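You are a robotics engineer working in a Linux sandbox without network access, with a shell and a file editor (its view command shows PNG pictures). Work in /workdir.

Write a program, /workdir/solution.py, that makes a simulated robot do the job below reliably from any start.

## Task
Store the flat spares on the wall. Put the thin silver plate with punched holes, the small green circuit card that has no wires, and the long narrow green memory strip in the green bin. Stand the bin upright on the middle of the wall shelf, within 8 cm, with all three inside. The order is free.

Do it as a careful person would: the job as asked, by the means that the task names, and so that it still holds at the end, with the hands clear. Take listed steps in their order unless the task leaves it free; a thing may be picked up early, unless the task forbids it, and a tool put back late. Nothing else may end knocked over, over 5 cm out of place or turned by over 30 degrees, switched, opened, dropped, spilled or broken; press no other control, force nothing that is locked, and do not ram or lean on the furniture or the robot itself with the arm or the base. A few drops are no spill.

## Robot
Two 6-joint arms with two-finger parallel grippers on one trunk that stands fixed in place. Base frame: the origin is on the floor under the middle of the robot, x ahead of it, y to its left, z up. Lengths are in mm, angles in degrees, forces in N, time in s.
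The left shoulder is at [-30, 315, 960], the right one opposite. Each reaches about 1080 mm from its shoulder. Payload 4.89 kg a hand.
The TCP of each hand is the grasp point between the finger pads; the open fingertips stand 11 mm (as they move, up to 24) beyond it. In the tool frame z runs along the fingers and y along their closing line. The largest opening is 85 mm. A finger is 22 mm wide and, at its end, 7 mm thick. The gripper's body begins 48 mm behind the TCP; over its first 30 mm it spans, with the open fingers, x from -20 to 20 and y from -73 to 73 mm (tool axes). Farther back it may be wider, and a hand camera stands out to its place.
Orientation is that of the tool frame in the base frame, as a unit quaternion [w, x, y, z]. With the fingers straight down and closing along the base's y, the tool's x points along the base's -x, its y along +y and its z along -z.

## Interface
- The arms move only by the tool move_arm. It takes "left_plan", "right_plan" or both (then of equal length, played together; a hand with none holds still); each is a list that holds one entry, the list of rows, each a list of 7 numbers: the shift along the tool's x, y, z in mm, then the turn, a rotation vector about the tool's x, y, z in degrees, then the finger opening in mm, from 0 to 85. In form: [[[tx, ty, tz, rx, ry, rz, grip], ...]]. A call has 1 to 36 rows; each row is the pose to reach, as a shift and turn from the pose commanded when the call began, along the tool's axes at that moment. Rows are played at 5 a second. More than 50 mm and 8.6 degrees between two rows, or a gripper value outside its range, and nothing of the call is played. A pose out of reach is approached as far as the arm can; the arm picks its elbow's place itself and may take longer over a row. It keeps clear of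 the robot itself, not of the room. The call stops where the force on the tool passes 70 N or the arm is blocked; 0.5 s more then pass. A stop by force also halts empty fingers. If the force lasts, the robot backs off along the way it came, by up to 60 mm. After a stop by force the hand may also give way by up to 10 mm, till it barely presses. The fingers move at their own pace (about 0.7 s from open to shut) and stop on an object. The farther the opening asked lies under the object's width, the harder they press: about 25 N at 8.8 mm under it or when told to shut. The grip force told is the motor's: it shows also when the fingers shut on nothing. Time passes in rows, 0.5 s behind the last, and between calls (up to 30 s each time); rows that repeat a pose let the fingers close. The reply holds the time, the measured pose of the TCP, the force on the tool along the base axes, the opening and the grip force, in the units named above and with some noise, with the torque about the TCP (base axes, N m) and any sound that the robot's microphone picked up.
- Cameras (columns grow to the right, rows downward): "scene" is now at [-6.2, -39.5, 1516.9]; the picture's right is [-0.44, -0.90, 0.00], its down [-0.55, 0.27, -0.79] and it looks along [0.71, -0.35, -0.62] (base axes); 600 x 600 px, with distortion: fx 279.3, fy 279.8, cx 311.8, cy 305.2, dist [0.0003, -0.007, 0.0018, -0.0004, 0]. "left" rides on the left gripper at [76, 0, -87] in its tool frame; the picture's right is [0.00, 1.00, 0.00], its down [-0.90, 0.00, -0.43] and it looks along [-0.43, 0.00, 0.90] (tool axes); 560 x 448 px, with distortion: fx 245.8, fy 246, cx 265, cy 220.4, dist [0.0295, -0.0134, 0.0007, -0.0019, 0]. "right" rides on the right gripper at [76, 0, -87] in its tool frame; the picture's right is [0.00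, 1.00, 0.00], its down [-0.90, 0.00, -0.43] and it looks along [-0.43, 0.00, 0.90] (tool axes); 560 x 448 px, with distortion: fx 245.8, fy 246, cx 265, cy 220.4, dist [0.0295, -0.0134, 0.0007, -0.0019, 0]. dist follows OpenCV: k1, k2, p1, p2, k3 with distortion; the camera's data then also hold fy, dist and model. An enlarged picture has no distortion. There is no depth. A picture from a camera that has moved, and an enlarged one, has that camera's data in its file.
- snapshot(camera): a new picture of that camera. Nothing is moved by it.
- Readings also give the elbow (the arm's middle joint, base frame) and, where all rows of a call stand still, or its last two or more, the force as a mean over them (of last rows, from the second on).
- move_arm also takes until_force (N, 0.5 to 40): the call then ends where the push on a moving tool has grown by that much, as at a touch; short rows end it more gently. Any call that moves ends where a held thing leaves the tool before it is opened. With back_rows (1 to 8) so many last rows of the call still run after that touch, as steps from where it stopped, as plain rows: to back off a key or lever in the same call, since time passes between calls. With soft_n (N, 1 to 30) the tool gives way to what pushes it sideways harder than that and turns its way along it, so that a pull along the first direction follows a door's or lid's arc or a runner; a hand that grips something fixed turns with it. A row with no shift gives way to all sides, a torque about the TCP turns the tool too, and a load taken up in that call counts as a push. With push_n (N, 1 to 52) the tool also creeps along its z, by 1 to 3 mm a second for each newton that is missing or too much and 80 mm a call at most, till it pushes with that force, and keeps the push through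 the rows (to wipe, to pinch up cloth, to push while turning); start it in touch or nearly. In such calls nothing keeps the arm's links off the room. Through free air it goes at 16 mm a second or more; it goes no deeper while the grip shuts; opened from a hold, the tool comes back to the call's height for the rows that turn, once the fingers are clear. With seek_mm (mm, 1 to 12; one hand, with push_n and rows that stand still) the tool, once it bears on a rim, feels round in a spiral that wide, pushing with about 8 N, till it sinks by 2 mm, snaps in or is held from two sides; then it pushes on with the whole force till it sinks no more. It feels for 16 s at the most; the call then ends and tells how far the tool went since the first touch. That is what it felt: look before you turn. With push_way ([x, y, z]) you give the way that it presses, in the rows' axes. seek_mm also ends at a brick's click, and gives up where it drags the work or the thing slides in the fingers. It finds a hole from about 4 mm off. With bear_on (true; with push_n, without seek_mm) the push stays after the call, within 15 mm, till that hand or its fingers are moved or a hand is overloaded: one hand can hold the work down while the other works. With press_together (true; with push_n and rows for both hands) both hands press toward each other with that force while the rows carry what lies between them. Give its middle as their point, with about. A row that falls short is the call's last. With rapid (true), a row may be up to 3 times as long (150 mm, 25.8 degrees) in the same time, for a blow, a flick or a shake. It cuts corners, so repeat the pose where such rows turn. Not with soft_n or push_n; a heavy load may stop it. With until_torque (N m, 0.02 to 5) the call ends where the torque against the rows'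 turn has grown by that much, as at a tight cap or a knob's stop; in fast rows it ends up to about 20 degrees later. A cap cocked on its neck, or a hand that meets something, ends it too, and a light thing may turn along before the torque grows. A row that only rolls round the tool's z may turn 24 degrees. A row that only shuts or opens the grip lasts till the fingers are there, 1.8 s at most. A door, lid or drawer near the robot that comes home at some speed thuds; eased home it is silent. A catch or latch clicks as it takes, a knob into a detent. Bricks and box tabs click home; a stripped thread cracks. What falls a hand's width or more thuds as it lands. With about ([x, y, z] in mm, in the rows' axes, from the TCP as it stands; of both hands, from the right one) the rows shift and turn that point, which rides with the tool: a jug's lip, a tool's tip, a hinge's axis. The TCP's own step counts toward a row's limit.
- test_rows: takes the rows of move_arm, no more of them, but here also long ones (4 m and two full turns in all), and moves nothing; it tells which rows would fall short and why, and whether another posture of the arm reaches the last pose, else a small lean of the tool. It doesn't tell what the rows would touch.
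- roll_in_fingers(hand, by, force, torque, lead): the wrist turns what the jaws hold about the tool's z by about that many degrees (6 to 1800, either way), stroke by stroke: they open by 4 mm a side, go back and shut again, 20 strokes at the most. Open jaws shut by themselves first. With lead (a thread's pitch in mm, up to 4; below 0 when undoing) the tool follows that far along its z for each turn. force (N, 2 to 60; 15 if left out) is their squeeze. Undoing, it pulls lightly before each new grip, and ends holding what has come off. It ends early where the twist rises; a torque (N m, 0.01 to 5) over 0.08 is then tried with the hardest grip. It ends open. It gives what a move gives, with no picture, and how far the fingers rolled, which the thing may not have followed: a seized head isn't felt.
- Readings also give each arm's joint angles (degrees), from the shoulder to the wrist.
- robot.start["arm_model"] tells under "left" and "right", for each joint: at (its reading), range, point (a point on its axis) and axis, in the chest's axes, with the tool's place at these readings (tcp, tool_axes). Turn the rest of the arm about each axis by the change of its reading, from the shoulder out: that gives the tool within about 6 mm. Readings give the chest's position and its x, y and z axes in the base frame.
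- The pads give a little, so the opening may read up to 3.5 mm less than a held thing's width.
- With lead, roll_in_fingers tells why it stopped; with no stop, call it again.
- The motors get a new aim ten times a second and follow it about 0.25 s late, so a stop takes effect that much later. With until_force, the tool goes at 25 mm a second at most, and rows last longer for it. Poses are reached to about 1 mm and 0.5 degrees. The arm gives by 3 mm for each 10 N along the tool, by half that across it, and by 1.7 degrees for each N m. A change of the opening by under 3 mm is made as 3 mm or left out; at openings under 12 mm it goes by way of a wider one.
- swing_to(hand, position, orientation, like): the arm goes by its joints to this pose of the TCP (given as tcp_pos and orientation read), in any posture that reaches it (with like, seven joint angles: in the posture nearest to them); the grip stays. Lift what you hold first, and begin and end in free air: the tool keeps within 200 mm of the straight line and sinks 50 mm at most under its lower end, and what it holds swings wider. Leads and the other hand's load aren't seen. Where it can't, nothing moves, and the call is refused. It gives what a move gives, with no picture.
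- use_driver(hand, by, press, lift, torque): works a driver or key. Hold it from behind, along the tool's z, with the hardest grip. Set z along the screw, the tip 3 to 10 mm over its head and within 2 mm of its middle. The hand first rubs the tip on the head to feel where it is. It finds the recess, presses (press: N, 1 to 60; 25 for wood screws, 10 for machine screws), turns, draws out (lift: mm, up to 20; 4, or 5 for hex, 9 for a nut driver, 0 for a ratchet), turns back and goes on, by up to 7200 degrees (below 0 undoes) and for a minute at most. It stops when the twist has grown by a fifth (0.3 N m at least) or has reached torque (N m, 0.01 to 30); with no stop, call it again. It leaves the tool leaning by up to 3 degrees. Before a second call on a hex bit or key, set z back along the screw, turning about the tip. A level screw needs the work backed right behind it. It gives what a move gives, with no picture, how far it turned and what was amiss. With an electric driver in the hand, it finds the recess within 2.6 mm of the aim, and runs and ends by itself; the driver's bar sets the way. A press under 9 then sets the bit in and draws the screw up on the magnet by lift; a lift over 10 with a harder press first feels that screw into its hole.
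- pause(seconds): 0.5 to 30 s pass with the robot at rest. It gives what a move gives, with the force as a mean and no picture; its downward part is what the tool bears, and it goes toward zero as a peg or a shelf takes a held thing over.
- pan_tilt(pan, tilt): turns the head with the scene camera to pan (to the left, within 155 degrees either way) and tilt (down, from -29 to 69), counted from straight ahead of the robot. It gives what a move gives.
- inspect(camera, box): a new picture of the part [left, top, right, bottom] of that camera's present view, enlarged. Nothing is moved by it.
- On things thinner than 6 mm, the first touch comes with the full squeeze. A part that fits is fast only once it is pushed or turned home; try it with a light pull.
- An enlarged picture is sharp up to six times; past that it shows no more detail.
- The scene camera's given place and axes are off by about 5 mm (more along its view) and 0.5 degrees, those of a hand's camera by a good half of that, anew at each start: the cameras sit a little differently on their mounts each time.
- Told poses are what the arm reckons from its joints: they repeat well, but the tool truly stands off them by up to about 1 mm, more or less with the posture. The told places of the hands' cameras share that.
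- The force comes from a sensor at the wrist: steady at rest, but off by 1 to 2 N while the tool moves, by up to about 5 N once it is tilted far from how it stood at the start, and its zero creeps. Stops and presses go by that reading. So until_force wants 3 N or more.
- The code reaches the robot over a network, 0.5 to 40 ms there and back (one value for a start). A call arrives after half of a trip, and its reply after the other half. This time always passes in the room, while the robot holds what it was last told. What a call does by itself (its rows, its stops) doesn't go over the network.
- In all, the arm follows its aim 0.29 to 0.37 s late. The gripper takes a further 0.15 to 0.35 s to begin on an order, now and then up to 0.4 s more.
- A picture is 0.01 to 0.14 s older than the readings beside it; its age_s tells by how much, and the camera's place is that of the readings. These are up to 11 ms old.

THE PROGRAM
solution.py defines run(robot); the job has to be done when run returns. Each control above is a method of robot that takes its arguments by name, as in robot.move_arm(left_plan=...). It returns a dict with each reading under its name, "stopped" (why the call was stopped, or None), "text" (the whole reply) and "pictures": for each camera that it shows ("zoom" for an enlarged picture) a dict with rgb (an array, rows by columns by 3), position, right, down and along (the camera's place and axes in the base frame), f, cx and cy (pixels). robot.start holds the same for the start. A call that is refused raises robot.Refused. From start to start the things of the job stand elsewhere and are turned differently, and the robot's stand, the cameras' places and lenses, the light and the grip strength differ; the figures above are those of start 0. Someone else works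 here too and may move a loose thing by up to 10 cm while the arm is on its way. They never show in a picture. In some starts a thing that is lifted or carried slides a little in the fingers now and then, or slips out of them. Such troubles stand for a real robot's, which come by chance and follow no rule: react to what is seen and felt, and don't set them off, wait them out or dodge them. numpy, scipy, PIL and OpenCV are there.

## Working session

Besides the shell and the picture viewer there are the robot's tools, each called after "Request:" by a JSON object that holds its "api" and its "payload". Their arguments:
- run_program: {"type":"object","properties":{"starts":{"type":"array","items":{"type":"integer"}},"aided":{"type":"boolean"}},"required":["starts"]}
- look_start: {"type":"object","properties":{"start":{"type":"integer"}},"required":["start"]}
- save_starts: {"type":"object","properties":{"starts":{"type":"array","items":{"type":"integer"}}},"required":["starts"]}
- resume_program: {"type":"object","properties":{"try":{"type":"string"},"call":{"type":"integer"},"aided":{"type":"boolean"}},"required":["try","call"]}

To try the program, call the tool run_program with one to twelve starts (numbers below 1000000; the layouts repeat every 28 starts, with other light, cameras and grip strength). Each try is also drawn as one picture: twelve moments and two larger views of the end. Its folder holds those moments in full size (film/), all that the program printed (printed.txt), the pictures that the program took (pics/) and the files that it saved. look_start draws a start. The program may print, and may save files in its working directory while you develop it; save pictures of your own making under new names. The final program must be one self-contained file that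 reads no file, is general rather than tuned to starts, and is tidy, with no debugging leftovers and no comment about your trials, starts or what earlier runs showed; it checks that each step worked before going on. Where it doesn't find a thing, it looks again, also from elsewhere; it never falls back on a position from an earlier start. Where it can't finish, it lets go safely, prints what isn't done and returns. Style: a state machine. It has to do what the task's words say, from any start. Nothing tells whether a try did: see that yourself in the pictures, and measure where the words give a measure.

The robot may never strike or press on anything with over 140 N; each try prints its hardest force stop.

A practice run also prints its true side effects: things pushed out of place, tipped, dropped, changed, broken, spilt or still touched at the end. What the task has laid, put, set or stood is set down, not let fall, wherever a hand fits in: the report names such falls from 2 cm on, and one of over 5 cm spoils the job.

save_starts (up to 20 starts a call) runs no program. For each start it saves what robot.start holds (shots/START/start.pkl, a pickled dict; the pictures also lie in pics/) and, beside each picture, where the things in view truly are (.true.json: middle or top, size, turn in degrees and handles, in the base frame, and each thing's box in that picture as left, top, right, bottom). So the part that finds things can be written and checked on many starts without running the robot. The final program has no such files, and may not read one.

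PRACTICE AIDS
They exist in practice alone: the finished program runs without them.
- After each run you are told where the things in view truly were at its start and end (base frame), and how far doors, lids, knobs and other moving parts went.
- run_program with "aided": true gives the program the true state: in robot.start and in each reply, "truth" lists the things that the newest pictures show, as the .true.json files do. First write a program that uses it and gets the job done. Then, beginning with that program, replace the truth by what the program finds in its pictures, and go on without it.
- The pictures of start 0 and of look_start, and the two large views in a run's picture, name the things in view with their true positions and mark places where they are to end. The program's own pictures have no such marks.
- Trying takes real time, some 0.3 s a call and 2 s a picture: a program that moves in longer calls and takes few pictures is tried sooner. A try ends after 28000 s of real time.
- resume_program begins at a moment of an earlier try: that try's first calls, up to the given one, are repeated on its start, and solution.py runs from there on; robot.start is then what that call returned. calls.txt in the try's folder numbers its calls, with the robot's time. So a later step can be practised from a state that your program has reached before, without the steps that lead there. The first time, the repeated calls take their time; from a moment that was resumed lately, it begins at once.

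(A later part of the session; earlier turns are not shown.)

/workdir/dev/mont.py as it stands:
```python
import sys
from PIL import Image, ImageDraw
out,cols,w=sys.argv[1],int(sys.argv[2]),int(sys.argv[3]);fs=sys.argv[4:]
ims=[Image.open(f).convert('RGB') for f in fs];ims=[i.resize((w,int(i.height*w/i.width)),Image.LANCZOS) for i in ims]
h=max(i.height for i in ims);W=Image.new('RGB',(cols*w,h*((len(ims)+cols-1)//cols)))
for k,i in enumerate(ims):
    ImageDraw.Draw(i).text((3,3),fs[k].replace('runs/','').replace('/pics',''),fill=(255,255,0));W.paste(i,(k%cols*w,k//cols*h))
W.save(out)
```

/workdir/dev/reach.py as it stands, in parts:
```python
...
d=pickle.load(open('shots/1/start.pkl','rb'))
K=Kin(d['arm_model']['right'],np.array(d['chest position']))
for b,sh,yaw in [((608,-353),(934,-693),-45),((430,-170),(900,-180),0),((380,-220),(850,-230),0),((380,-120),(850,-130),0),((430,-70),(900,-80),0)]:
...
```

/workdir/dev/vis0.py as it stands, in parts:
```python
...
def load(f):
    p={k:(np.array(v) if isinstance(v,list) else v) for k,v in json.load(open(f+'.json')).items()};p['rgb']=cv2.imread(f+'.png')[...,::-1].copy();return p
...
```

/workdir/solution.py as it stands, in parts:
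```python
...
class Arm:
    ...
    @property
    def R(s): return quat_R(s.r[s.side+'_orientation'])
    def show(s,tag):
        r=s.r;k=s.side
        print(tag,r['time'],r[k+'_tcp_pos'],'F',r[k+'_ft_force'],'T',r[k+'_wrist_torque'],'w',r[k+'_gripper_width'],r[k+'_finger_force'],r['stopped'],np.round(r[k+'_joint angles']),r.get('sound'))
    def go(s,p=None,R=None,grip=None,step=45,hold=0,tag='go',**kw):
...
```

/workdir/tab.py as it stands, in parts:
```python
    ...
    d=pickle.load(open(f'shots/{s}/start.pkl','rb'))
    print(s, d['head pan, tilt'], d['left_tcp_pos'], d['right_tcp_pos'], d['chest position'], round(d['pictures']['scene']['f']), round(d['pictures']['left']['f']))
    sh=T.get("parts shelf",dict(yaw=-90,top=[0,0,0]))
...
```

View /workdir/pics/b.png

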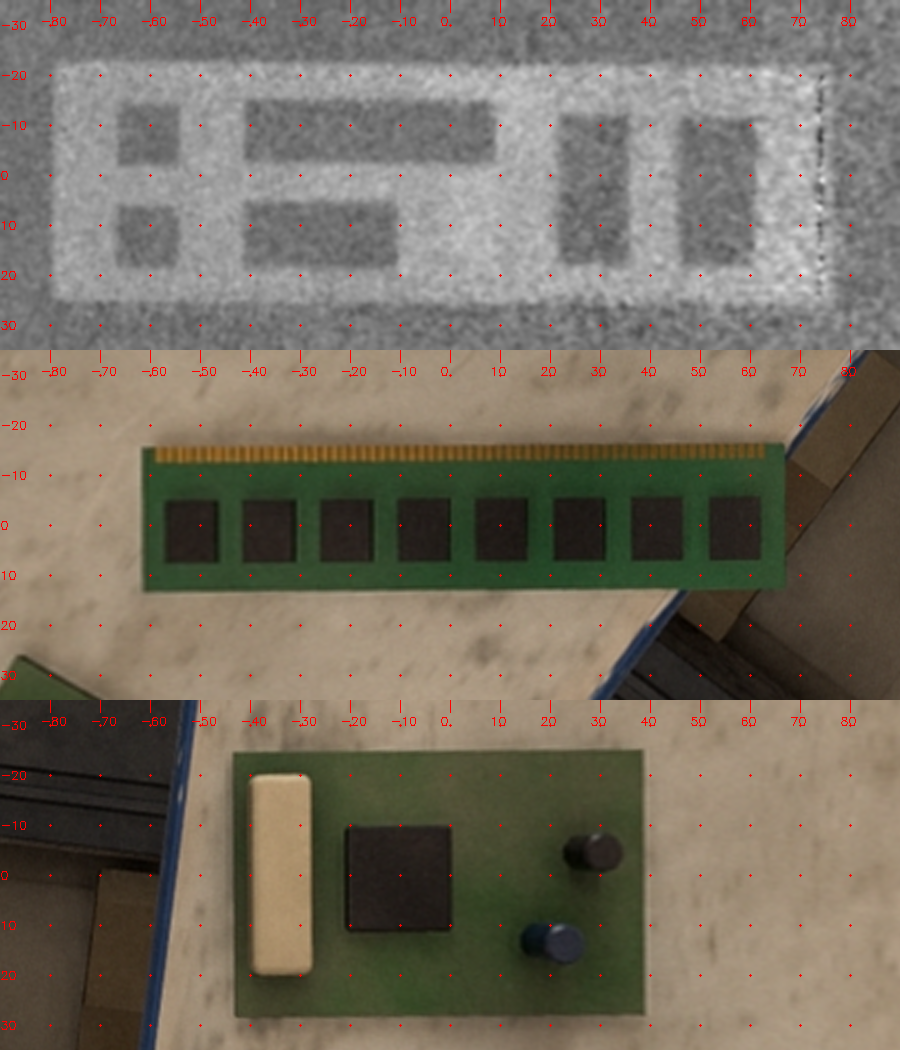

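Request:
{"api": "save_starts", "payload": {"starts": [28,29,30,31,32,33,34,35,36,37,38,39,40,41,42,43,44,45,52,53]}}

```text
shots/28: start.pkl, pics/000_scene.true.json, pics/000_right.true.json, pics/000_left.true.json
shots/29: start.pkl, pics/000_scene.true.json, pics/000_right.true.json, pics/000_left.true.json
shots/30: start.pkl, pics/000_scene.true.json, pics/000_right.true.json, pics/000_left.true.json
shots/31: start.pkl, pics/000_scene.true.json, pics/000_right.true.json, pics/000_left.true.json
shots/32: start.pkl, pics/000_scene.true.json, pics/000_right.true.json, pics/000_left.true.json
shots/33: start.pkl, pics/000_scene.true.json, pics/000_right.true.json, pics/000_left.true.json
shots/34: start.pkl, pics/000_scene.true.json, pics/000_right.true.json, pics/000_left.true.json
shots/35: start.pkl, pics/000_scene.true.json, pics/000_right.true.json, pics/000_left.true.json
shots/36: start.pkl, pics/000_scene.true.json, pics/000_right.true.json, pics/000_left.true.json
shots/37: start.pkl, pics/000_scene.true.json, pics/000_right.true.json, pics/000_left.true.json
shots/38: start.pkl, pics/000_scene.true.json, pics/000_right.true.json, pics/000_left.true.json
shots/39: start.pkl, pics/000_scene.true.json, pics/000_right.true.json, pics/000_left.true.json
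shots/40: start.pkl, pics/000_scene.true.json, pics/000_right.true.json, pics/000_left.true.json
shots/41: start.pkl, pics/000_scene.true.json, pics/000_right.true.json, pics/000_left.true.json
shots/42: start.pkl, pics/000_scene.true.json, pics/000_right.true.json, pics/000_left.true.json
shots/43: start.pkl, pics/000_scene.true.json, pics/000_right.true.json, pics/000_left.true.json
shots/44: start.pkl, pics/000_scene.true.json, pics/000_right.true.json, pics/000_left.true.json
shots/45: start.pkl, pics/000_scene.true.json, pics/000_right.true.json, pics/000_left.true.json
shots/52: start.pkl, pics/000_scene.true.json, pics/000_right.true.json, pics/000_left.true.json
shots/53: start.pkl, pics/000_scene.true.json, pics/000_right.true.json, pics/000_left.true.json
```

```bash
cd /workdir/runs/004_start2/pics; python3 /workdir/dev/mont.py /workdir/pics/a.png 4 420 $(ls *.png | tail -12 | sed -n '1,2p;5,8p;11,12p')
```

```text
(no output)
```

View /workdir/pics/a.png

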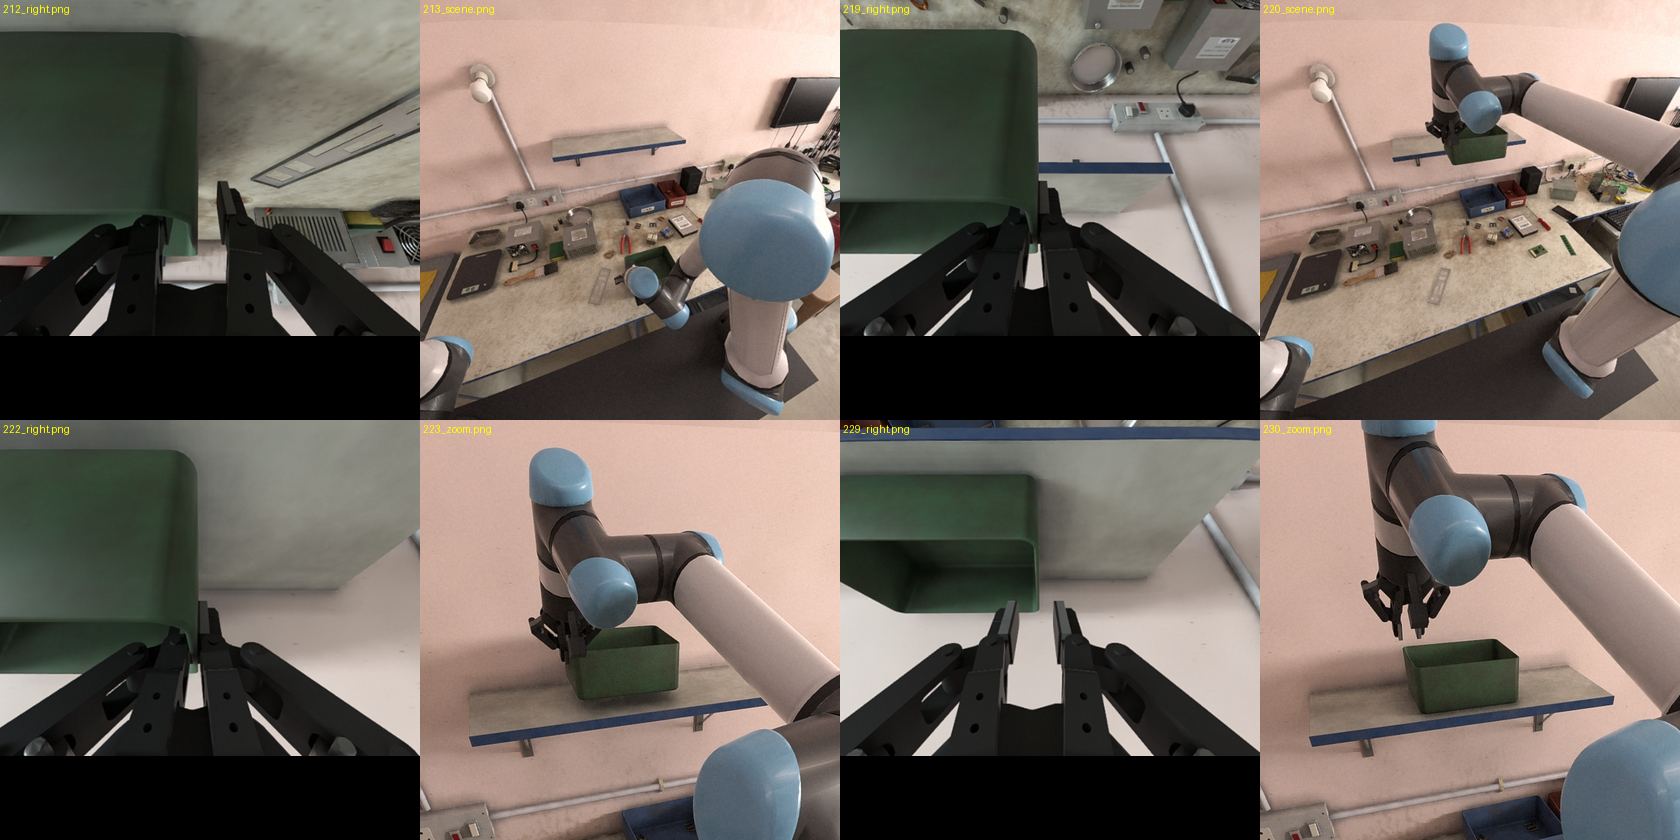

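```bash
mkdir -p /workdir/src; cd /workdir; cat > src/1_head.py <<'E'
"""Put three flat spares in the green bin and stand the bin on the middle of the wall shelf.

Lengths are in mm, angles in degrees, forces in N; places are in the robot's base frame.
The file runs from seeing (View, find_*, fit_*) over moving (Kinematics, Arm) and planning
(Planner) to the state machine (Job).
"""
from dataclasses import dataclass, replace
from enum import Enum, auto
from functools import lru_cache
from itertools import product

import cv2
import numpy as np
from scipy.ndimage import map_coordinates
from scipy.optimize import least_squares, minimize
from scipy.spatial.transform import Rotation


# ------------------------------------------------------------------ the things of the job

@dataclass(frozen=True)
class Part:
    """A flat spare. Marks are its holes or components, as (u0, u1, v0, v1) from its middle."""
    name: str
    length: float
    width: float
    height: float
    silver: bool
    squeeze: float
    marks: tuple


PLATE = Part("silver plate", 158, 48, 3, True, 6.0,
             ((-67, -55, -17, -4), (-67, -55, 4, 17), (-41, 11, -17, -4), (-41, -9, 4, 17),
              (24, 38, -15, 16), (49, 64, -15, 16)))
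STRIP = Part("memory strip", 133, 30, 2.5, False, 4.5,
             tuple((u - 5.5, u + 5.5, -4, 9) for u in range(-56, 57, 16)) + ((-64, 64, -15, -11.5),))
CARD = Part("circuit card", 85, 55, 13, False, 6.0,
            ((-38, -26, -20, 20), (-19, 3, -11, 11), (25, 32, -10, -3), (15, 22, 8, 16)))
PARTS = (PLATE, STRIP, CARD)

BIN_LENGTH, BIN_WIDTH, BIN_HEIGHT, BIN_WALL, BIN_CORNER = 200, 150, 85, 3, 12
SHELF_LENGTH, SHELF_DEPTH = 560, 180
USUAL_BENCH_HEIGHT = 750  # only seeds the fit that measures the bench


# ------------------------------------------------------------------ geometry

UP = np.array([0.0, 0.0, 1.0])


def turn(axis, angle):
    return Rotation.from_euler(axis, angle, degrees=True).as_matrix()


def wrap(angle, period=360):
    return (angle + period / 2) % period - period / 2


def heading(angle):
    return np.array([np.cos(np.radians(angle)), np.sin(np.radians(angle)), 0.0])


def bearing(vector):
    return float(np.degrees(np.arctan2(vector[1], vector[0])))


@dataclass(frozen=True)
class Place:
    """Where a thing lies: the middle of its underside, the way its length points, its tilts."""
    at: np.ndarray
    yaw: float
    pitch: float = 0.0
    roll: float = 0.0
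    score: float = 0.0

    @property
    def axes(self):
        return turn("ZYX", (self.yaw, self.pitch, self.roll))

    @property
    def tilt(self):
        return float(np.hypot(self.pitch, self.roll))

    def to_base(self, points):
        return self.at + np.asarray(points) @ self.axes.T

    def to_local(self, points):
        return (np.asarray(points) - self.at) @ self.axes

    def near(self, other, distance, angle):
        return (np.linalg.norm((self.at - other.at)[:2]) < distance
                and abs(wrap(self.yaw - other.yaw, 180)) < angle)


def climb(score, place, steps):
    """The best-scoring place near the given one. Steps: x, y, z, yaw, pitch, roll; 0 holds one."""
    simplex = np.array([row for row in np.diag(np.array(steps, float)) if row.any()])

    def varied(amounts):
        change = amounts @ simplex
        return Place(place.at + change[:3], *(change[3:] + (place.yaw, place.pitch, place.roll)))

    start = np.vstack([np.zeros(len(simplex)), np.eye(len(simplex))])
    best = minimize(lambda amounts: -score(varied(amounts)), start[0], method="Nelder-Mead",
                    options=dict(initial_simplex=start, xatol=0.03, fatol=1e-4))
    return replace(varied(best.x), score=-best.fun)


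E
cat > src/2_see.py <<'E'
# ------------------------------------------------------------------ seeing

PART_MATCH = 0.62  # least correlation of a part's pattern with a picture
BIN_MATCH = 0.70   # least share of the bin's visible outline that runs along a green edge


class View:
    """A picture with its camera's model and colour maps that don't depend on the light."""

    def __init__(self, picture):
        self.position = np.array(picture["position"], float)
        self.axes = np.array([picture["right"], picture["down"], picture["along"]], float)
        self.focal = np.array([picture["f"], picture.get("fy", picture["f"])], float)
        self.centre = np.array([picture["cx"], picture["cy"]], float)
        self.distortion = np.array(picture.get("dist", np.zeros(5)), float)
        smooth = cv2.GaussianBlur(np.asarray(picture["rgb"], np.float32), (0, 0), 0.9)
        red, green, blue = np.moveaxis(np.log(smooth + 4), 2, 0)
        light = (red + green + blue) / 3
        pale = (light >= np.percentile(light, 70)) & (light <= np.percentile(light, 95))
        self.light, self.green, self.blue = (
            layer - np.median(layer[pale]) for layer in (light, green - (red + blue) / 2, blue - red))
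        self.visible = np.ones(light.shape, np.float32)

    def project(self, points):
        local = (np.asarray(points) - self.position) @ self.axes.T
        x, y = np.moveaxis(local[..., :2] / np.maximum(local[..., 2:], 1.0), -1, 0)
        k1, k2, p1, p2, k3 = self.distortion
        r2 = np.minimum(x * x + y * y, 3.0)
        radial = 1 + r2 * (k1 + r2 * (k2 + r2 * k3)) + np.clip(2 * p1 * y + 2 * p2 * x, -0.1, 0.1)
        return self.centre + self.focal * np.stack([x * radial + p2 * r2, y * radial + p1 * r2], -1)

    def rays(self, pixels):
        flat = ((np.asarray(pixels, float) - self.centre) / self.focal).reshape(-1, 1, 2)
        flat = cv2.undistortPoints(flat, np.eye(3), self.distortion)[:, 0]
        return np.c_[flat, np.ones(len(flat))] @ self.axes

    def on_level(self, pixels, height):
        rays = self.rays(pixels)
        return self.position + rays * (height - self.position[2]) / np.minimum(rays[:, 2:], -1e-3)

    def hide(self, points):
        """Leave out of all fits what lies behind the convex body with these corners."""
        outline = cv2.convexHull(np.clip(self.project(points), -5000, 5000).astype(np.int32))
        cv2.fillConvexPoly(self.visible, outline, 0)

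    def colour_of(self, part):
        """How much each pixel has the part's colour rather than the bench's, about 0 to 1."""
        if part.silver:
            return np.clip(-self.green / 0.05, -0.4, 1.6) * (self.light > -0.9)
        return np.clip(self.green / 0.25, 0, 1)


def sample(image, pixels):
    return map_coordinates(image, [pixels[..., 1], pixels[..., 0]], order=1)


def level_grid(middle, radius, pitch):
    steps = np.arange(-round(radius / pitch), round(radius / pitch) + 1) * pitch
    x, y = np.meshgrid(steps, steps, indexing="ij")
    return np.asarray(middle) + np.stack([x, y, np.zeros_like(x)], -1)


def pattern(part, points, softness):
    """1 where the part shows its own colour, 0 on its marks and around it."""
    def inside(u0, u1, v0, v1):
        u, v = points[..., 0], points[..., 1]
        depth = np.minimum(np.minimum(u - u0, u1 - u), np.minimum(v - v0, v1 - v))
        return np.clip(0.5 + depth / softness, 0, 1)

    body = inside(-part.length / 2, part.length / 2, -part.width / 2, part.width / 2)
    return np.clip(body - sum(inside(*mark) for mark in part.marks), 0, 1).astype(np.float32)


def footprint(length, width, pitch):
    u, v = np.meshgrid(np.linspace(-length / 2, length / 2, int(length / pitch) + 2),
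                       np.linspace(-width / 2, width / 2, int(width / pitch) + 2))
    return np.c_[u.ravel(), v.ravel(), np.zeros(u.size)]


@lru_cache(maxsize=None)
def turned_patterns(part, pitch):
    """(yaw, pattern less its mean, area that it covers) all round."""
    stack = []
    for yaw in range(0, 360, 8):
        points = level_grid(np.zeros(3), part.length / 2 + 18, pitch) @ turn("z", yaw)
        area = ((abs(points[..., 0]) < part.length / 2 + 10)
                & (abs(points[..., 1]) < part.width / 2 + 10))
        drawn = pattern(part, points, 2.5 * pitch)
        drawn = (drawn - drawn[area].mean()) * area
        stack.append((yaw, drawn / np.linalg.norm(drawn), area.astype(np.float32)))
    return stack


def fit_part(view, part, guess, steps=(3, 3, 5, 3, 0, 0), margin=10, colour=None):
    """Refine a part's place by correlating its pattern, and a margin round it, with the view."""
    colour = view.colour_of(part) if colour is None else colour
    points = footprint(part.length + 2 * margin, part.width + 2 * margin, 2.0)
    pixel = np.linalg.norm(guess.at - view.position) / view.focal[0]
    drawn = pattern(part, points, max(3.0, 3.5 * pixel))

    def match(place):
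        pixels = view.project(place.to_base(points + UP))
        weight = sample(view.visible, pixels)
        if weight.mean() < 0.6:
            return weight.mean() - 1
        spread = np.cov(drawn, sample(colour, pixels), aweights=weight)
        return spread[0, 1] / np.sqrt(spread[0, 0] * (spread[1, 1] + 0.01))

    return climb(match, guess, steps)


def find_part(view, part, middle, radius):
    """The best match for the part on the level of middle, within about radius of it."""
    pitch = 3.0
    grid = level_grid(middle, radius + part.length / 2, pitch)
    plan = sample(view.colour_of(part) * view.visible, view.project(grid)).astype(np.float32)
    best, yaws = np.zeros_like(plan), np.zeros_like(plan)
    for yaw, drawn, area in turned_patterns(part, pitch):
        total, squares = cv2.filter2D(plan, -1, area), cv2.filter2D(plan * plan, -1, area)
        spread = np.maximum(squares - total ** 2 / area.sum(), 0) + 0.01 * area.sum()
        match = cv2.filter2D(plan, -1, drawn) / np.sqrt(spread)
        yaws[match > best] = yaw
        best = np.maximum(best, match)
    fits = []
    for _ in range(3):
        peak = np.unravel_index(best.argmax(), best.shape)
        fits.append(fit_part(view, part, Place(grid[peak], float(yaws[peak])), (3, 3, 0, 3, 0, 0)))
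        best[np.linalg.norm(grid - grid[peak], axis=-1) < 25] = 0
    return max(fits, key=lambda place: place.score)


@lru_cache(maxsize=None)
def bin_corners(grown=0.0):
    corners = []
    for angle in range(0, 360, 90):
        middle = np.sign(heading(angle + 45)) * (BIN_LENGTH / 2 - BIN_CORNER, BIN_WIDTH / 2 - BIN_CORNER, 0)
        corners += [middle + (BIN_CORNER + grown) * heading(angle + part) + height * UP
                    for part in (0, 30, 60, 90) for height in (0, BIN_HEIGHT)]
    return np.array(corners)


def bin_outline(view, place):
    """Evenly spaced pixels on the bin's outline, and the outward normal at each."""
    hull = cv2.convexHull(view.project(place.to_base(bin_corners())).astype(np.float32))[:, 0]
    hull = np.vstack([hull, hull[:1]])
    run = np.r_[0, np.cumsum(np.linalg.norm(np.diff(hull, axis=0), axis=1))]
    stations = np.linspace(0, run[-1], 240, endpoint=False)
    pixels = np.c_[np.interp(stations, run, hull[:, 0]), np.interp(stations, run, hull[:, 1])]
    along = np.roll(pixels, -1, 0) - np.roll(pixels, 1, 0)
    return pixels, along[:, ::-1] * (1, -1) / (np.linalg.norm(along, axis=1, keepdims=True) + 1e-9)


def fit_bin(views, guess, steps=(1, 1, 0, 0.5, 0, 0)):
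    """Refine the bin's place till its outline has green inside and none outside in all views."""
    greens = [np.clip((view.green - 0.04) / 0.12, 0, 1) for view in views]

    def match(place, band):
        found = counted = 0.0
        for view, green in zip(views, greens):
            pixels, normals = bin_outline(view, place)
            reach = max(3.5, band * view.focal[0] / np.linalg.norm(guess.at - view.position))
            offsets = normals * reach * np.array([0.25, 0.5, 0.75, 1.0])[:, None, None]
            weight = sample(view.visible, pixels - offsets) * sample(view.visible, pixels + offsets)
            found += np.mean(weight * (sample(green, pixels - offsets) - sample(green, pixels + offsets)))
            counted += np.mean(weight)
        return found / max(counted, 0.3)

    place = guess
    for band in (40, 15, 5):
        place = climb(lambda trial: match(trial, band), place, np.array(steps) * band / 2)
    return place


def find_bin(view, height):
    """The best match for the bin standing on that level, or None if nothing large is green."""
    mask = ((view.green > 0.11) & (view.visible > 0)).astype(np.uint8)
    mask = cv2.morphologyEx(mask, cv2.MORPH_OPEN, np.ones((3, 3)))
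    fits = []
    for contour in cv2.findContours(mask, cv2.RETR_EXTERNAL, cv2.CHAIN_APPROX_SIMPLE)[0]:
        points = view.on_level(contour[:, 0], height + 0.7 * BIN_HEIGHT)
        middle, sides, yaw = cv2.minAreaRect(points[:, :2].astype(np.float32))
        if min(sides) > 0.5 * BIN_WIDTH and 0.7 * BIN_LENGTH < max(sides) < 2.2 * BIN_LENGTH:
            fits += [fit_bin([view], Place(np.r_[middle, height], yaw + extra)) for extra in (0, 45, 90, 135)]
    return max(fits, key=lambda place: place.score, default=None)


E
cat > dev/t_see.py <<'E'
import pickle,json,glob,time,sys
exec(open('src/1_head.py').read()+open('src/2_see.py').read())
np.set_printoptions(precision=0,suppress=True)
for s in map(int,sys.argv[1:]):
    T={}
    for c in ['scene','left','right']:
        for t in json.load(open(f'shots/{s}/pics/000_{c}.true.json'))['things']: T.setdefault(t['name'],t)
    P=pickle.load(open(f'shots/{s}/start.pkl','rb'))['pictures'];V=[View(P[c]) for c in ('left','right','scene')]
    t0=time.time()
    B=[find_bin(v,750) for v in V];b=max((b for b in B if b),key=lambda b:b.score)
    b=fit_bin(V,b,(1,1,1,.5,0,0));t=T['board bin']
    out=f"{s} bin {[round(float(x.score),2) if x else None for x in B]} {b.score:.2f} {b.at-(*t['centre'][:2],760)} {wrap(b.yaw-t['yaw']-90,180):.0f} |"
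    t1=time.time()
    for v in V: v.hide(b.to_base(bin_corners(4)))
    for part,n in zip(PARTS,('port plate','memory module','scrap card')):
        for v in V:
            p=find_part(v,part,b.at,650);e=np.linalg.norm(p.at[:2]-T[n]['centre'][:2])
            out+=f" {p.score:.2f}"+(f"/{e:.0f}" if e<30 else '/XX')
        out+=' |'
    print(out,f'{t1-t0:.0f}s {time.time()-t1:.0f}s',flush=True)
E
export OMP_NUM_THREADS=1; (python3 dev/t_see.py 0 1 2 3 5 7 8 9 11 12 13 15 > /tmp/a.txt &  python3 dev/t_see.py 16 20 23 24 25 28 31 33 36 37 39 52 > /tmp/b.txt; wait); cat /tmp/a.txt /tmp/b.txt
```

```text
0 bin [0.84, 0.74, 0.72] 0.59 [  6.  -5. -11.] 0 | 0.70/10 0.52/XX 0.44/XX | 0.78/11 0.80/8 0.82/XX | 0.84/8 0.84/3 0.85/23 | 1s 11s
1 bin [0.88, 0.82, 0.74] 0.78 [  0.   2. -13.] 0 | 0.82/8 0.81/9 0.47/XX | 0.84/3 0.85/4 0.85/6 | 0.83/7 0.85/2 0.87/5 | 1s 11s
2 bin [0.83, 0.88, 0.78] 0.67 [ -0.  -0. -13.] 0 | 0.83/2 0.83/3 0.52/XX | 0.87/3 0.85/4 0.83/24 | 0.84/4 0.84/5 0.80/25 | 1s 11s
3 bin [0.81, 0.82, 0.69] 0.58 [ 5. -0. -4.] 0 | 0.79/4 0.76/3 0.55/XX | 0.84/8 0.80/2 0.84/26 | 0.86/7 0.82/3 0.74/22 | 1s 11s
5 bin [0.86, 0.9, 0.78] 0.81 [ 6. -2. -5.] -0 | 0.79/5 0.81/5 0.45/XX | 0.86/8 0.84/8 0.87/10 | 0.83/6 0.86/6 0.85/10 | 2s 11s
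7 bin [0.85, 0.92, 0.83] 0.66 [ -1.  -2. -11.] 0 | 0.82/3 0.78/5 0.51/XX | 0.83/10 0.85/8 0.83/23 | 0.82/9 0.86/6 0.84/22 | 1s 11s
8 bin [0.91, 0.76, 0.7] 0.69 [-0. -1. -0.] 0 | 0.71/4 0.66/5 0.50/XX | 0.89/5 0.83/4 0.80/5 | 0.85/8 0.82/4 0.84/4 | 1s 11s
9 bin [0.9, 0.78, 0.7] 0.73 [ 1. -2. -7.] -0 | 0.70/5 0.62/7 0.43/XX | 0.83/10 0.82/1 0.84/4 | 0.82/11 0.83/2 0.82/2 | 1s 11s
11 bin [0.91, 0.78, 0.73] 0.74 [ 10.  -7. -11.] -0 | 0.71/13 0.68/11 0.47/XX | 0.90/8 0.84/7 0.85/17 | 0.86/7 0.85/10 0.78/25 | 1s 11s
12 bin [0.91, 0.85, 0.81] 0.77 [-0. -1.  0.] -0 | 0.80/5 0.78/4 0.51/XX | 0.85/3 0.83/1 0.84/2 | 0.83/5 0.85/3 0.85/3 | 1s 11s
13 bin [0.9, 0.92, 0.75] 0.69 [-0.  4. -3.] -0 | 0.82/1 0.79/9 0.53/XX | 0.77/4 0.82/6 0.86/15 | 0.84/4 0.84/3 0.84/14 | 1s 10s
15 bin [0.81, 0.84, 0.77] 0.76 [ 3.  0. -5.] -1 | 0.82/0 0.76/7 0.51/XX | 0.82/6 0.84/4 0.85/5 | 0.83/8 0.85/2 0.84/1 | 2s 11s
16 bin [0.84, 0.89, 0.72] 0.78 [  6.  -0. -11.] 0 | 0.80/7 0.75/4 0.56/XX | 0.85/9 0.85/5 0.86/5 | 0.82/9 0.85/5 0.81/4 | 1s 11s
20 bin [0.89, 0.83, 0.76] 0.74 [  2.  -0. -16.] -0 | 0.80/3 0.81/8 0.53/XX | 0.84/15 0.84/6 0.84/1 | 0.84/18 0.85/8 0.83/2 | 1s 11s
23 bin [0.91, 0.87, 0.76] 0.54 [-2. -4. 11.] 0 | 0.79/8 0.75/7 0.52/XX | 0.82/13 0.82/5 0.81/8 | 0.82/10 0.84/7 0.84/5 | 2s 11s
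24 bin [0.89, 0.83, 0.73] 0.75 [ 4. -2. -4.] 0 | 0.54/XX 0.61/8 0.44/XX | 0.82/2 0.83/4 0.83/2 | 0.84/2 0.86/3 0.85/5 | 1s 12s
25 bin [0.88, 0.69, 0.77] 0.71 [  3.  -1. -11.] 0 | 0.71/4 0.74/4 0.53/XX | 0.83/7 0.78/3 0.86/8 | 0.84/8 0.80/4 0.84/10 | 1s 11s
28 bin [0.91, 0.81, 0.74] 0.70 [ 3. -5. -1.] 1 | 0.73/3 0.72/5 0.39/XX | 0.64/XX 0.84/9 0.78/8 | 0.86/10 0.86/5 0.83/7 | 1s 11s
31 bin [0.82, 0.88, 0.7] 0.65 [-2.  3. -3.] -0 | 0.76/6 0.77/5 0.53/XX | 0.83/9 0.82/0 0.83/5 | 0.85/6 0.83/2 0.81/8 | 2s 11s
33 bin [0.9, 0.83, 0.79] 0.67 [ 2.  2. -4.] -1 | 0.82/7 0.75/5 0.55/XX | 0.82/7 0.81/2 0.86/2 | 0.81/5 0.84/3 0.84/7 | 2s 11s
36 bin [0.9, 0.76, 0.77] 0.62 [-0. -5.  6.] 0 | 0.70/11 0.70/8 0.46/XX | 0.88/7 0.85/4 0.87/10 | 0.85/7 0.84/3 0.86/8 | 1s 11s
37 bin [0.8, 0.79, 0.74] 0.57 [ 4. -4. -3.] -0 | 0.67/6 0.68/3 0.50/XX | 0.80/4 0.81/1 0.84/12 | 0.80/4 0.82/2 0.81/16 | 1s 11s
39 bin [0.91, 0.79, 0.68] 0.79 [ 11.  -6. -14.] -0 | 0.71/14 0.71/12 0.41/XX | 0.90/10 0.84/8 0.84/11 | 0.87/12 0.84/8 0.82/14 | 1s 11s
52 bin [0.9, 0.78, 0.71] 0.65 [ 5. -2.  1.] -0 | 0.52/XX 0.59/XX 0.44/XX | 0.84/3 0.80/4 0.84/6 | 0.85/1 0.82/4 0.85/9 | 1s 11s
```

```bash
cd /workdir; python3 - <<'E'
s=open('src/2_see.py').read()
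s=s.replace('''    """A picture with its camera's model and colour maps that don't depend on the light."""

    def __init__(self, picture):''','''    """A picture with its camera's model and colour maps that don't depend on the light.

    Colours count from that of the pale background: the bench round bench_spot, if one is given.
    """

    def __init__(self, picture, bench_spot=None):''')
s=s.replace('''        pale = (light >= np.percentile(light, 70)) & (light <= np.percentile(light, 95))
        self.light, self.green, self.blue = (
            layer - np.median(layer[pale]) for layer in (light, green - (red + blue) / 2, blue - red))
''','''        layers = np.array([light, green - (red + blue) / 2, blue - red])
        background = layers.reshape(3, -1)
        if bench_spot is not None:
            pixels = self.project(level_grid(bench_spot, 250, 5).reshape(-1, 3))
            pixels = pixels[sample(light, pixels) > 0]
            if len(pixels) > 500:
                background = np.array([sample(layer, pixels) for layer in layers])
        low, high = np.percentile(background[0], (70, 95))
        pale = np.median(background[:, (background[0] >= low) & (background[0] <= high)], axis=1)
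        self.light, self.green, self.blue = layers - pale[:, None, None]
''')
s+='''def find_shelf(view, bench_height):
    """The middle of the shelf's top, from the ends of its level blue front edge; or None.

    The place's second axis points at the wall.
    """
    mask = ((view.blue > 0.45) & (view.light < -0.5) & (view.visible > 0)).astype(np.uint8)
    count, labels, stats, _ = cv2.connectedComponentsWithStats(mask)
    found = []
    for label in range(1, count):
        if stats[label, cv2.CC_STAT_WIDTH] < 80:
            continue
        pixels = np.argwhere(labels == label)[:, ::-1].astype(float)
        middle = pixels.mean(axis=0)
        along = np.linalg.svd(pixels - middle, full_matrices=False)[2][0]
        run = (pixels - middle) @ along
        beyond = middle + np.outer([run.min() - 6, run.max() + 6], along)
        if sample(view.visible, beyond).min() < 1:
            continue
        rays = view.rays(middle + np.outer([run.min(), run.max()], along))
        if rays[:, 2].max() > -0.05:
            continue
        rays /= -rays[:, 2:]
        ends = rays * SHELF_LENGTH / np.linalg.norm(rays[1] - rays[0])
        thickness = len(pixels) * SHELF_LENGTH / np.ptp(run) ** 2
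        edge = view.position + ends.mean(axis=0) + SHELF_THICKNESS / 2 * UP
        if 0.4 < thickness / SHELF_THICKNESS < 2 and edge[2] > bench_height + 2 * BIN_HEIGHT:
            yaw = bearing(ends[1] - ends[0])
            yaw += 180 * (heading(yaw + 90) @ ends[0] < 0)
            found.append(Place(edge + SHELF_DEPTH / 2 * heading(yaw + 90), wrap(yaw)))

    def elevation(shelf):
        return (shelf.at - view.position)[2] / np.linalg.norm(shelf.at - view.position)

    return max(found, key=elevation, default=None)


class BenchMap:
    """Where the bench is bare, as last seen from above."""
    PITCH, RADIUS = 5, 1100

    def __init__(self):
        self.points = level_grid(np.zeros(3), self.RADIUS, self.PITCH)
        self.bare = np.zeros(self.points.shape[:2], np.float32)

    def update(self, view, height):
        pixels = view.project(self.points + height * UP)
        plain = (abs(view.green) < 0.08) & (abs(view.blue) < 0.35) & (abs(view.light) < 0.45)
        plain = cv2.medianBlur(sample(plain.astype(np.float32), pixels), 3)
        known = (sample(view.visible, pixels) > 0.99) & (sample(view.green, pixels) < 0.08)
        self.bare[known] = plain[known]

    def share(self, points):
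        """The share of these points that lies over bare bench."""
        return float(np.mean(sample(self.bare, (points[:, 1::-1] + self.RADIUS) / self.PITCH)))


'''
open('src/2_see.py','w').write(s)
s=open('src/1_head.py').read()
s=s.replace("SHELF_LENGTH, SHELF_DEPTH = 560, 180","SHELF_LENGTH, SHELF_DEPTH, SHELF_THICKNESS = 560, 180, 18")
open('src/1_head.py','w').write(s)
E
cat > src/3_move.py <<'E'
# ------------------------------------------------------------------ moving

WIDE_OPEN = 85
PAD_HALF_WIDTH = 11
MOST_ROWS, ROW_TURN = 36, 8.0
TRAVEL_HEIGHT = 160  # of the TCP over the bench: a held part clears the bin's rim


def tip_reach(opening):
    """How far the fingertips stand beyond the TCP: they swing forward on links as they shut."""
    return np.sqrt(57.5 ** 2 - (opening / 2 - 5.7) ** 2) - 33


def finger_blocks(opening):
    """Convex blocks, as corners in the tool frame, that hold the fingers and their links."""
    half, tip = opening / 2, tip_reach(opening)
    sections = ((PAD_HALF_WIDTH, half, half + 8, tip), (PAD_HALF_WIDTH, half, half + 16, tip - 35),
                (19, half, half + 32, tip - 46), (20, 0, 62 + opening / 10, -75))
    return [np.array([(x, side * y, z) for width, inner, outer, z in pair
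                      for x in (-width, width) for y in (inner, outer)])
            for side in (-1, 1) for pair in zip(sections, sections[1:])]


@lru_cache(maxsize=None)
def hand_points(opening):
    """Points, in the tool frame, all over the fingers, the gripper's body, its camera and the wrist."""
    points = [np.linspace(a, b, 6) for block in finger_blocks(opening) for a, b in product(block, block)]
    points += [[radius * heading(angle) + z * UP for angle in range(0, 360, 20)]
               for radius, levels in ((40, range(-80, -180, -15)), (60, range(-180, -320, -20))) for z in levels]
    points.append(list(product((58, 78, 98), (-18, 0, 18), (-80, -100, -120))))
    return np.unique(np.vstack(points).round(), axis=0)


@dataclass(frozen=True)
class Pose:
    """A pose of the TCP with a level closing line. The wrist leans toward the heading of yaw."""
    at: np.ndarray
    yaw: float
    lean: float

    @classmethod
    def corner_on(cls, point, yaw, lean, opening):
        """The pose that has the low corners of the leaning pads to either side of a point."""
        corner = (-PAD_HALF_WIDTH * np.sign(lean), 0, tip_reach(opening))
        return cls(point - cls(point, yaw, lean).axes @ corner, yaw, lean)

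    @property
    def axes(self):
        return turn("ZY", (self.yaw, self.lean)) * (-1, 1, -1)

    def to_base(self, points):
        return self.at + np.asarray(points) @ self.axes.T

    def shifted(self, shift):
        return replace(self, at=self.at + shift)

    def at_height(self, height):
        return self.shifted((height - self.at[2]) * UP)

    def drawn_back(self, distance):
        return self.shifted(-distance * self.axes[:, 2])

    def riding(self, source, target):
        """This pose after the hand has carried a level thing from one place to another."""
        swing = target.yaw - source.yaw
        return Pose(target.at + turn("z", swing) @ (self.at - source.at), self.yaw + swing, self.lean)


def between(start, end, step, pivot=None):
    """Poses from start to end, a row apart: straight, or swinging round an upright axis at pivot."""
    count = max(np.linalg.norm(end.at - start.at) / step,
                np.hypot(end.yaw - start.yaw, end.lean - start.lean) / ROW_TURN, 1)
    if pivot is not None:
        radii = [np.linalg.norm((pose.at - pivot)[:2]) for pose in (start, end)]
        first = bearing(start.at - pivot)
        swing = wrap(bearing(end.at - pivot) - first)
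        count *= 1 + abs(swing) / 180
    poses = []
    for share in np.linspace(0, 1, int(np.ceil(count)) + 1)[1:]:
        at = start.at + share * (end.at - start.at)
        if pivot is not None:
            at[:2] = (pivot + np.interp(share, (0, 1), radii) * heading(first + share * swing))[:2]
        poses.append(Pose(at, start.yaw + share * (end.yaw - start.yaw),
                          start.lean + share * (end.lean - start.lean)))
    return poses


class Kinematics:
    """Closed-form joint angles of one arm, elbow up and wrist outward."""

    def __init__(self, model, chest):
        base, shoulder, _, elbow, wrist1, wrist2, wrist3 = np.array(model["point"], float)
        across = np.array(model["axis"][1], float)
        self.base = base + chest
        self.upper_arm = np.linalg.norm(elbow - shoulder)
        self.forearm = np.linalg.norm(np.cross(wrist1 - elbow, across))
        self.side_step = (wrist3 - base) @ across
        self.wrist = np.linalg.norm(wrist3 - wrist2)
        self.hand = np.linalg.norm(np.array(model["tcp"]) - wrist3)

    def slack(self, pose):
        """How many degrees the tightest joint has left at this pose; under 0 if it is out of reach."""
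        x, y, z = pose.axes.T
        wrist = pose.at - self.hand * z - self.base
        radius = np.linalg.norm(wrist[:2])
        if radius < 1.5 * abs(self.side_step):
            return -90.0
        swing = bearing(wrist) - np.degrees(np.arcsin(self.side_step / radius))
        across = heading(swing + 90)
        link = np.cross(z, across) / np.linalg.norm(np.cross(z, across))
        out, up = (wrist - self.wrist * link) @ heading(swing), (wrist - self.wrist * link)[2]
        bend = (out ** 2 + up ** 2 - self.upper_arm ** 2 - self.forearm ** 2) / (2 * self.upper_arm * self.forearm)
        elbow = np.degrees(np.arccos(np.clip(bend, -1, 1)))
        roll = np.degrees(np.arctan2(x @ across, y @ across))
        return float(min(elbow - 14, 156 - elbow, 168 - abs(roll), 120 - abs(swing)))

    def route(self, start, end, step=40):
        """Poses that swing the tool from start to end, turning it the way that the wrist allows."""
        shortest = wrap(end.yaw - start.yaw)
        for swing in (shortest, shortest - 360 * np.sign(shortest)):
            poses = between(start, replace(end, yaw=start.yaw + swing), step, self.base)
            if min(map(self.slack, poses)) > min(-2, self.slack(start) - 1):
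                return poses
        return None


class Blocked(Exception):
    """A move through what should have been free air didn't get to its end."""


class Arm:
    """One arm and its hand: moves, readings and pictures."""

    def __init__(self, robot, side):
        self.robot, self.side, self.reading = robot, side, robot.start
        self.kinematics = Kinematics(robot.start["arm_model"][side], np.array(robot.start["chest position"]))
        self.opening = WIDE_OPEN
        outward = 60 if side == "left" else -60
        self.rest = Pose(self.kinematics.base + 320 * heading(outward) + 400 * UP, outward, 0)

    def read(self, name):
        return np.array(self.reading[f"{self.side}_{name}"], float)

    @property
    def axes(self):
        return Rotation.from_quat(np.roll(self.read("orientation"), -1)).as_matrix()

    @property
    def pose(self):
        x, y, z = self.axes.T
        return Pose(self.read("tcp_pos"), bearing(y) - 90, float(np.degrees(np.arctan2(x[2], -z[2]))))

    def holds(self, width):
        """Whether the fingers press on something about that wide."""
        return (self.read("finger_force") > 4
                and max(width - 3.5, width / 3) < self.read("gripper_width") < width + 4)

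    def rows(self, poses):
        at, axes = self.read("tcp_pos"), self.axes
        return [[*((pose.at - at) @ axes).tolist(),
                 *Rotation.from_matrix(axes.T @ pose.axes).as_rotvec(degrees=True).tolist(),
                 float(self.opening)] for pose in poses]

    def play(self, rows, **options):
        """Play rows; True if nothing stopped them."""
        self.reading = self.robot.move_arm(**{f"{self.side}_plan": [rows]}, **options)
        return not self.reading["stopped"]

    def follow(self, poses, **options):
        """Go through the poses, settling at the end of each call; True if nothing stopped the tool."""
        for first in range(0, len(poses), MOST_ROWS - 1):
            rows = self.rows(poses[first:first + MOST_ROWS - 1])
            if not self.play(rows + rows[-1:], **options):
                return False
        return True

    def line_to(self, target, step):
        start = self.pose
        return between(start, replace(target, yaw=start.yaw + wrap(target.yaw - start.yaw)), step)

    def is_at(self, target):
        return np.linalg.norm(self.pose.at - target.at) < 6

    def move(self, target, step=25, **options):
        """Go straight to the target; True if the tool got there."""
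        return self.follow(self.line_to(target, step), **options) and self.is_at(target)

    def travel(self, target, step=40):
        """Swing to the target; True if the tool got there."""
        poses = self.kinematics.route(self.pose, target, step)
        return poses is not None and self.follow(poses) and self.is_at(target)

    def can_visit(self, targets):
        """Whether the arm gets through these poses in turn without meeting the robot itself."""
        path, most = [self.pose], MOST_ROWS // len(targets)
        for target in targets:
            leg = self.kinematics.route(path[-1], target)
            if leg is None:
                return False
            path += leg[::-int(np.ceil(len(leg) / most))][::-1]
        return "fall short" not in self.robot.test_rows(**{f"{self.side}_plan": [self.rows(path[1:])]})["text"]

    def lower_to_touch(self, expected, leeway, force=4):
        """Sink till something bears the tool, creeping within leeway of where that is expected.

        Gives how far above the expected pose the touch came, or None if there was none.
        """
        poses = self.line_to(expected.at_height(min(expected.at[2] + leeway, self.pose.at[2])), 20)
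        poses += between(poses[-1], poses[-1].at_height(expected.at[2] - leeway), 1.5)
        return None if self.follow(poses, until_force=force) else self.pose.at[2] - expected.at[2]

    def set_fingers(self, opening, press_down=None):
        """Open or shut the fingers in place, if asked while pressing them down with that force."""
        rows, options = [], {}
        if press_down:
            rows = [[0.0] * 6 + [float(self.opening)]] * 3
            options = dict(push_n=press_down, push_way=(-UP @ self.axes).tolist())
        self.opening = opening
        self.play(rows + [[0.0] * 6 + [float(opening)]] * 3, **options)

    def look(self, bench_spot=None):
        return self.view_of(self.robot.snapshot(camera=self.side)["pictures"][self.side], bench_spot)

    def view_of(self, picture, bench_spot=None):
        """A picture of this hand's camera, with the hand itself left out."""
        view = View(picture, bench_spot)
        for block in finger_blocks(self.read("gripper_width")):
            view.hide(self.read("tcp_pos") + block @ self.axes.T)
        view.visible = cv2.erode(view.visible, np.ones((15, 15)))
        return view


E
cat > src/4_plan.py <<'E'
# ------------------------------------------------------------------ planning

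PART_LEAN = 25      # the pads' corners catch a thin edge, and the hand's camera looks straight down
FINGER_PLAY = 13    # opening beyond a part's width as the fingers go down beside it
RELEASE_PLAY = 6    # the same, as they let go of it in the bin
WALL_OPENING = 32   # as the fingers go over the bin's wall
SHELF_HOP = 35      # of the carried bin over the shelf
SPOT_IN_BIN = {PLATE: 0, STRIP: -8, CARD: 35}


def box_gap(points, place, length, width, height):
    """The least distance of the points from a box that stands at place; under 0 inside it."""
    beyond = abs(place.to_local(points) - height / 2 * UP) - np.array([length, width, height]) / 2
    return float(np.min(np.linalg.norm(np.maximum(beyond, 0), axis=1) + np.minimum(beyond.max(axis=1), 0)))


def gap_inside_bin(points, place):
    """The least distance from the bin's walls of points that reach into it."""
    u, v, z = place.to_local(points).T
    to_wall = np.minimum(BIN_LENGTH / 2 - abs(u), BIN_WIDTH / 2 - abs(v)) - BIN_WALL
    return float(np.min(np.maximum(to_wall, z - BIN_HEIGHT)))


@dataclass(frozen=True)
class BinCarry:
    """The poses by which one hand takes the bin by an end wall and stands it on the shelf."""
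    grip: Pose
    stand: Pose
    to_wall: np.ndarray

    @property
    def approach(self):
        return self.grip.drawn_back(40).shifted(45 * UP)

    @property
    def lifted(self):
        return self.grip.shifted(120 * UP)

    @property
    def over_shelf(self):
        return self.stand.shifted(SHELF_HOP * UP)

    @property
    def before_shelf(self):
        return self.over_shelf.shifted(-(SHELF_DEPTH + 50) * self.to_wall)

    @property
    def clear(self):
        return self.stand.drawn_back(100)

    @property
    def poses(self):
        return [self.approach, self.grip, self.lifted, self.before_shelf, self.over_shelf, self.stand, self.clear]


class World:
    """What has been seen and felt so far."""

    def __init__(self):
        self.bench_height = USUAL_BENCH_HEIGHT
        self.bench_doubt = 30
        self.bench = BenchMap()
        self.bin = None
        self.shelf = None
        self.lying = {}      # part: its place on the bench
        self.stored = set()  # the parts seen in the bin
        self.shelved = False

    def on_bench(self, point):
        return np.r_[point[:2], self.bench_height]

    def hover(self, pose):
        return pose.at_height(self.bench_height + TRAVEL_HEIGHT)

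    def gap(self, points, but=None):
        """The least distance of the points from the shelf, the bin and the loose parts."""
        gaps = [box_gap(points + 100 * UP, self.shelf, SHELF_LENGTH + 40, SHELF_DEPTH + 40, 120)]
        if self.bin:
            gaps.append(box_gap(points, self.bin, BIN_LENGTH, BIN_WIDTH, BIN_HEIGHT))
        gaps += [box_gap(points, replace(place, at=self.on_bench(place.at)), part.length, part.width, part.height)
                 for part, place in self.lying.items() if part != but]
        return min(gaps)


class Planner:
    """Lists the ways to do a step, as (cost, arm, poses to reach, plan)."""

    def __init__(self, world, arms):
        self.world, self.arms = world, arms

    @staticmethod
    def effort(arm, poses):
        """A cost for working near the joints' limits and for waking an arm; infinite out of reach."""
        slack = min(map(arm.kinematics.slack, poses))
        return np.inf if slack < 0 else max(0, 6 - slack) + 4 * arm.is_at(arm.rest)

    def crowding(self, pose, opening, part):
        """A cost for how tight it is round a hand that is down on the bench; infinite if it won't fit."""
        points = pose.to_base(hand_points(opening))
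        gap = self.world.gap(points, but=part)
        low = points[points[:, 2] < self.world.bench_height + BIN_HEIGHT]
        return np.inf if gap < 5 else max(0, 15 - gap) + 8 * (1 - self.world.bench.share(low))

    def lookouts(self, spot, height):
        """Poses that have a hand's camera look straight down at a spot of the bench."""
        for arm, yaw in product(self.arms, range(0, 360, 30)):
            pose = Pose(self.world.on_bench(spot) + height * (UP + 0.35 * heading(yaw)), yaw, PART_LEAN)
            if self.world.gap(pose.to_base(hand_points(WIDE_OPEN))) > 30:
                yield self.effort(arm, [pose]) + abs(wrap(yaw - arm.pose.yaw)) / 45, arm, [pose], pose

    def part_grips(self, part, place):
        """Poses that have the fingers on the bench beside the part's long edges."""
        opening = part.width + FINGER_PLAY
        for yaw, lean, offset in product((place.yaw, place.yaw + 180), (PART_LEAN, 15, 35), (0, -12, 12)):
            grip = Pose.corner_on(self.world.on_bench(place.at) + offset * heading(yaw), yaw, lean, opening)
            cost = self.crowding(grip, opening, part) + abs(lean - PART_LEAN) / 3 + abs(offset) / 2
            for arm in self.arms if cost < np.inf else ():
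                poses = [self.world.hover(grip), grip]
                into_bin = [Pose(self.world.bin.at + 25 * UP, self.world.bin.yaw + end, lean) for end in (0, 180)]
                effort = min(self.effort(arm, poses + [pose, self.world.hover(pose)]) for pose in into_bin)
                yield cost + effort + abs(wrap(yaw - arm.pose.yaw)) / 45, arm, poses, grip

    def part_lays(self, arm, part, ahead):
        """Poses that lay the held part along the bin; its middle lies that far ahead of the TCP."""
        place, lean = self.world.bin, arm.pose.lean
        room = int((BIN_LENGTH - part.length) / 2 - BIN_WALL - 10)
        floor = Pose.corner_on(self.world.on_bench(place.at) + BIN_WALL * UP, 0, lean, part.width).at[2]
        for yaw, spot in product((place.yaw, place.yaw + 180), range(-room, room + 1, 4)):
            lay = Pose(place.to_base((spot, 0, 0)) - ahead * heading(yaw), yaw, lean).at_height(floor)
            gap = gap_inside_bin(lay.to_base(hand_points(part.width + RELEASE_PLAY) * (1, 0, 1)), place)
            cost = abs(spot - SPOT_IN_BIN[part]) / 10 + max(0, 12 - gap) + abs(wrap(yaw - arm.pose.yaw)) / 45
            poses = [self.world.hover(lay), lay]
            yield cost + self.effort(arm, poses), arm, poses, lay

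    def part_slides(self, part, place):
        """(press, end) poses that slide the part under shut fingers to where it can be gripped."""
        goals = []
        for way, distance in product(range(0, 360, 30), (35, 60, 90, 130)):
            goal = replace(place, at=self.world.on_bench(place.at) + distance * heading(way))
            body = goal.to_base(footprint(part.length, part.width, 10) + UP)
            swept = np.vstack([body - back * heading(way) for back in range(0, distance - 20, 10)])
            bare = self.world.bench.share(goal.to_base(footprint(part.length + 20, part.width + 50, 8)))
            if self.world.gap(swept, but=part) > 2:
                goals.append((distance / 30 + 40 * (1 - bare), distance * heading(way), goal))
        goals = [(cost + min((way[0] for way in self.part_grips(part, goal)), default=np.inf), shift)
                 for cost, shift, goal in sorted(goals, key=lambda goal: goal[0])[:20]]
        for cost, shift in sorted(goals, key=lambda goal: goal[0])[:4]:
            for yaw, lean in product(range(0, 360, 30), (10, 25, 45)):
                press = Pose.corner_on(self.world.on_bench(place.at) + 2 * UP, place.yaw + yaw, lean, 0)
                poses = [self.world.hover(press), press, press.shifted(shift)]
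                tight = max(self.crowding(pose, 0, part) for pose in poses[1:])
                for arm in self.arms:
                    turning = abs(wrap(press.yaw - arm.pose.yaw)) / 90 + lean / 20
                    yield cost + tight + turning + self.effort(arm, poses), arm, poses, poses[1:]

    def bin_carries(self):
        """Ways to carry the bin. The hand leans along the gripped wall: that reaches the shelf."""
        place, shelf = self.world.bin, self.world.shelf
        source = Place(self.world.on_bench(place.at), place.yaw)
        to_wall = heading(shelf.yaw + 90)
        leans = [sign * lean for sign in (-1, 1) for lean in range(25, 60, 5)]
        for end, side, lean, about in product((-1, 1), (-90, 90), leans, (0, 180)):
            sine, cosine = np.sin(np.radians(lean)), np.cos(np.radians(lean))
            depth = 48 * cosine - 20 * abs(sine) - 5  # keeps the gripper's body off the rim
            wall = source.to_base((end * (BIN_LENGTH - BIN_WALL) / 2, 0, BIN_HEIGHT - depth))
            grip = Pose(wall + 6 * sine * heading(place.yaw + side), place.yaw + side, lean)
            carry = BinCarry(grip, grip.riding(source, Place(shelf.at - 4 * to_wall, shelf.yaw + about)), to_wall)
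            for arm in self.arms:
                yield abs(abs(lean) - 35) / 5 + self.effort(arm, carry.poses), arm, carry.poses, carry


E
cat > src/5_job.py <<'E'
# ------------------------------------------------------------------ the state machine

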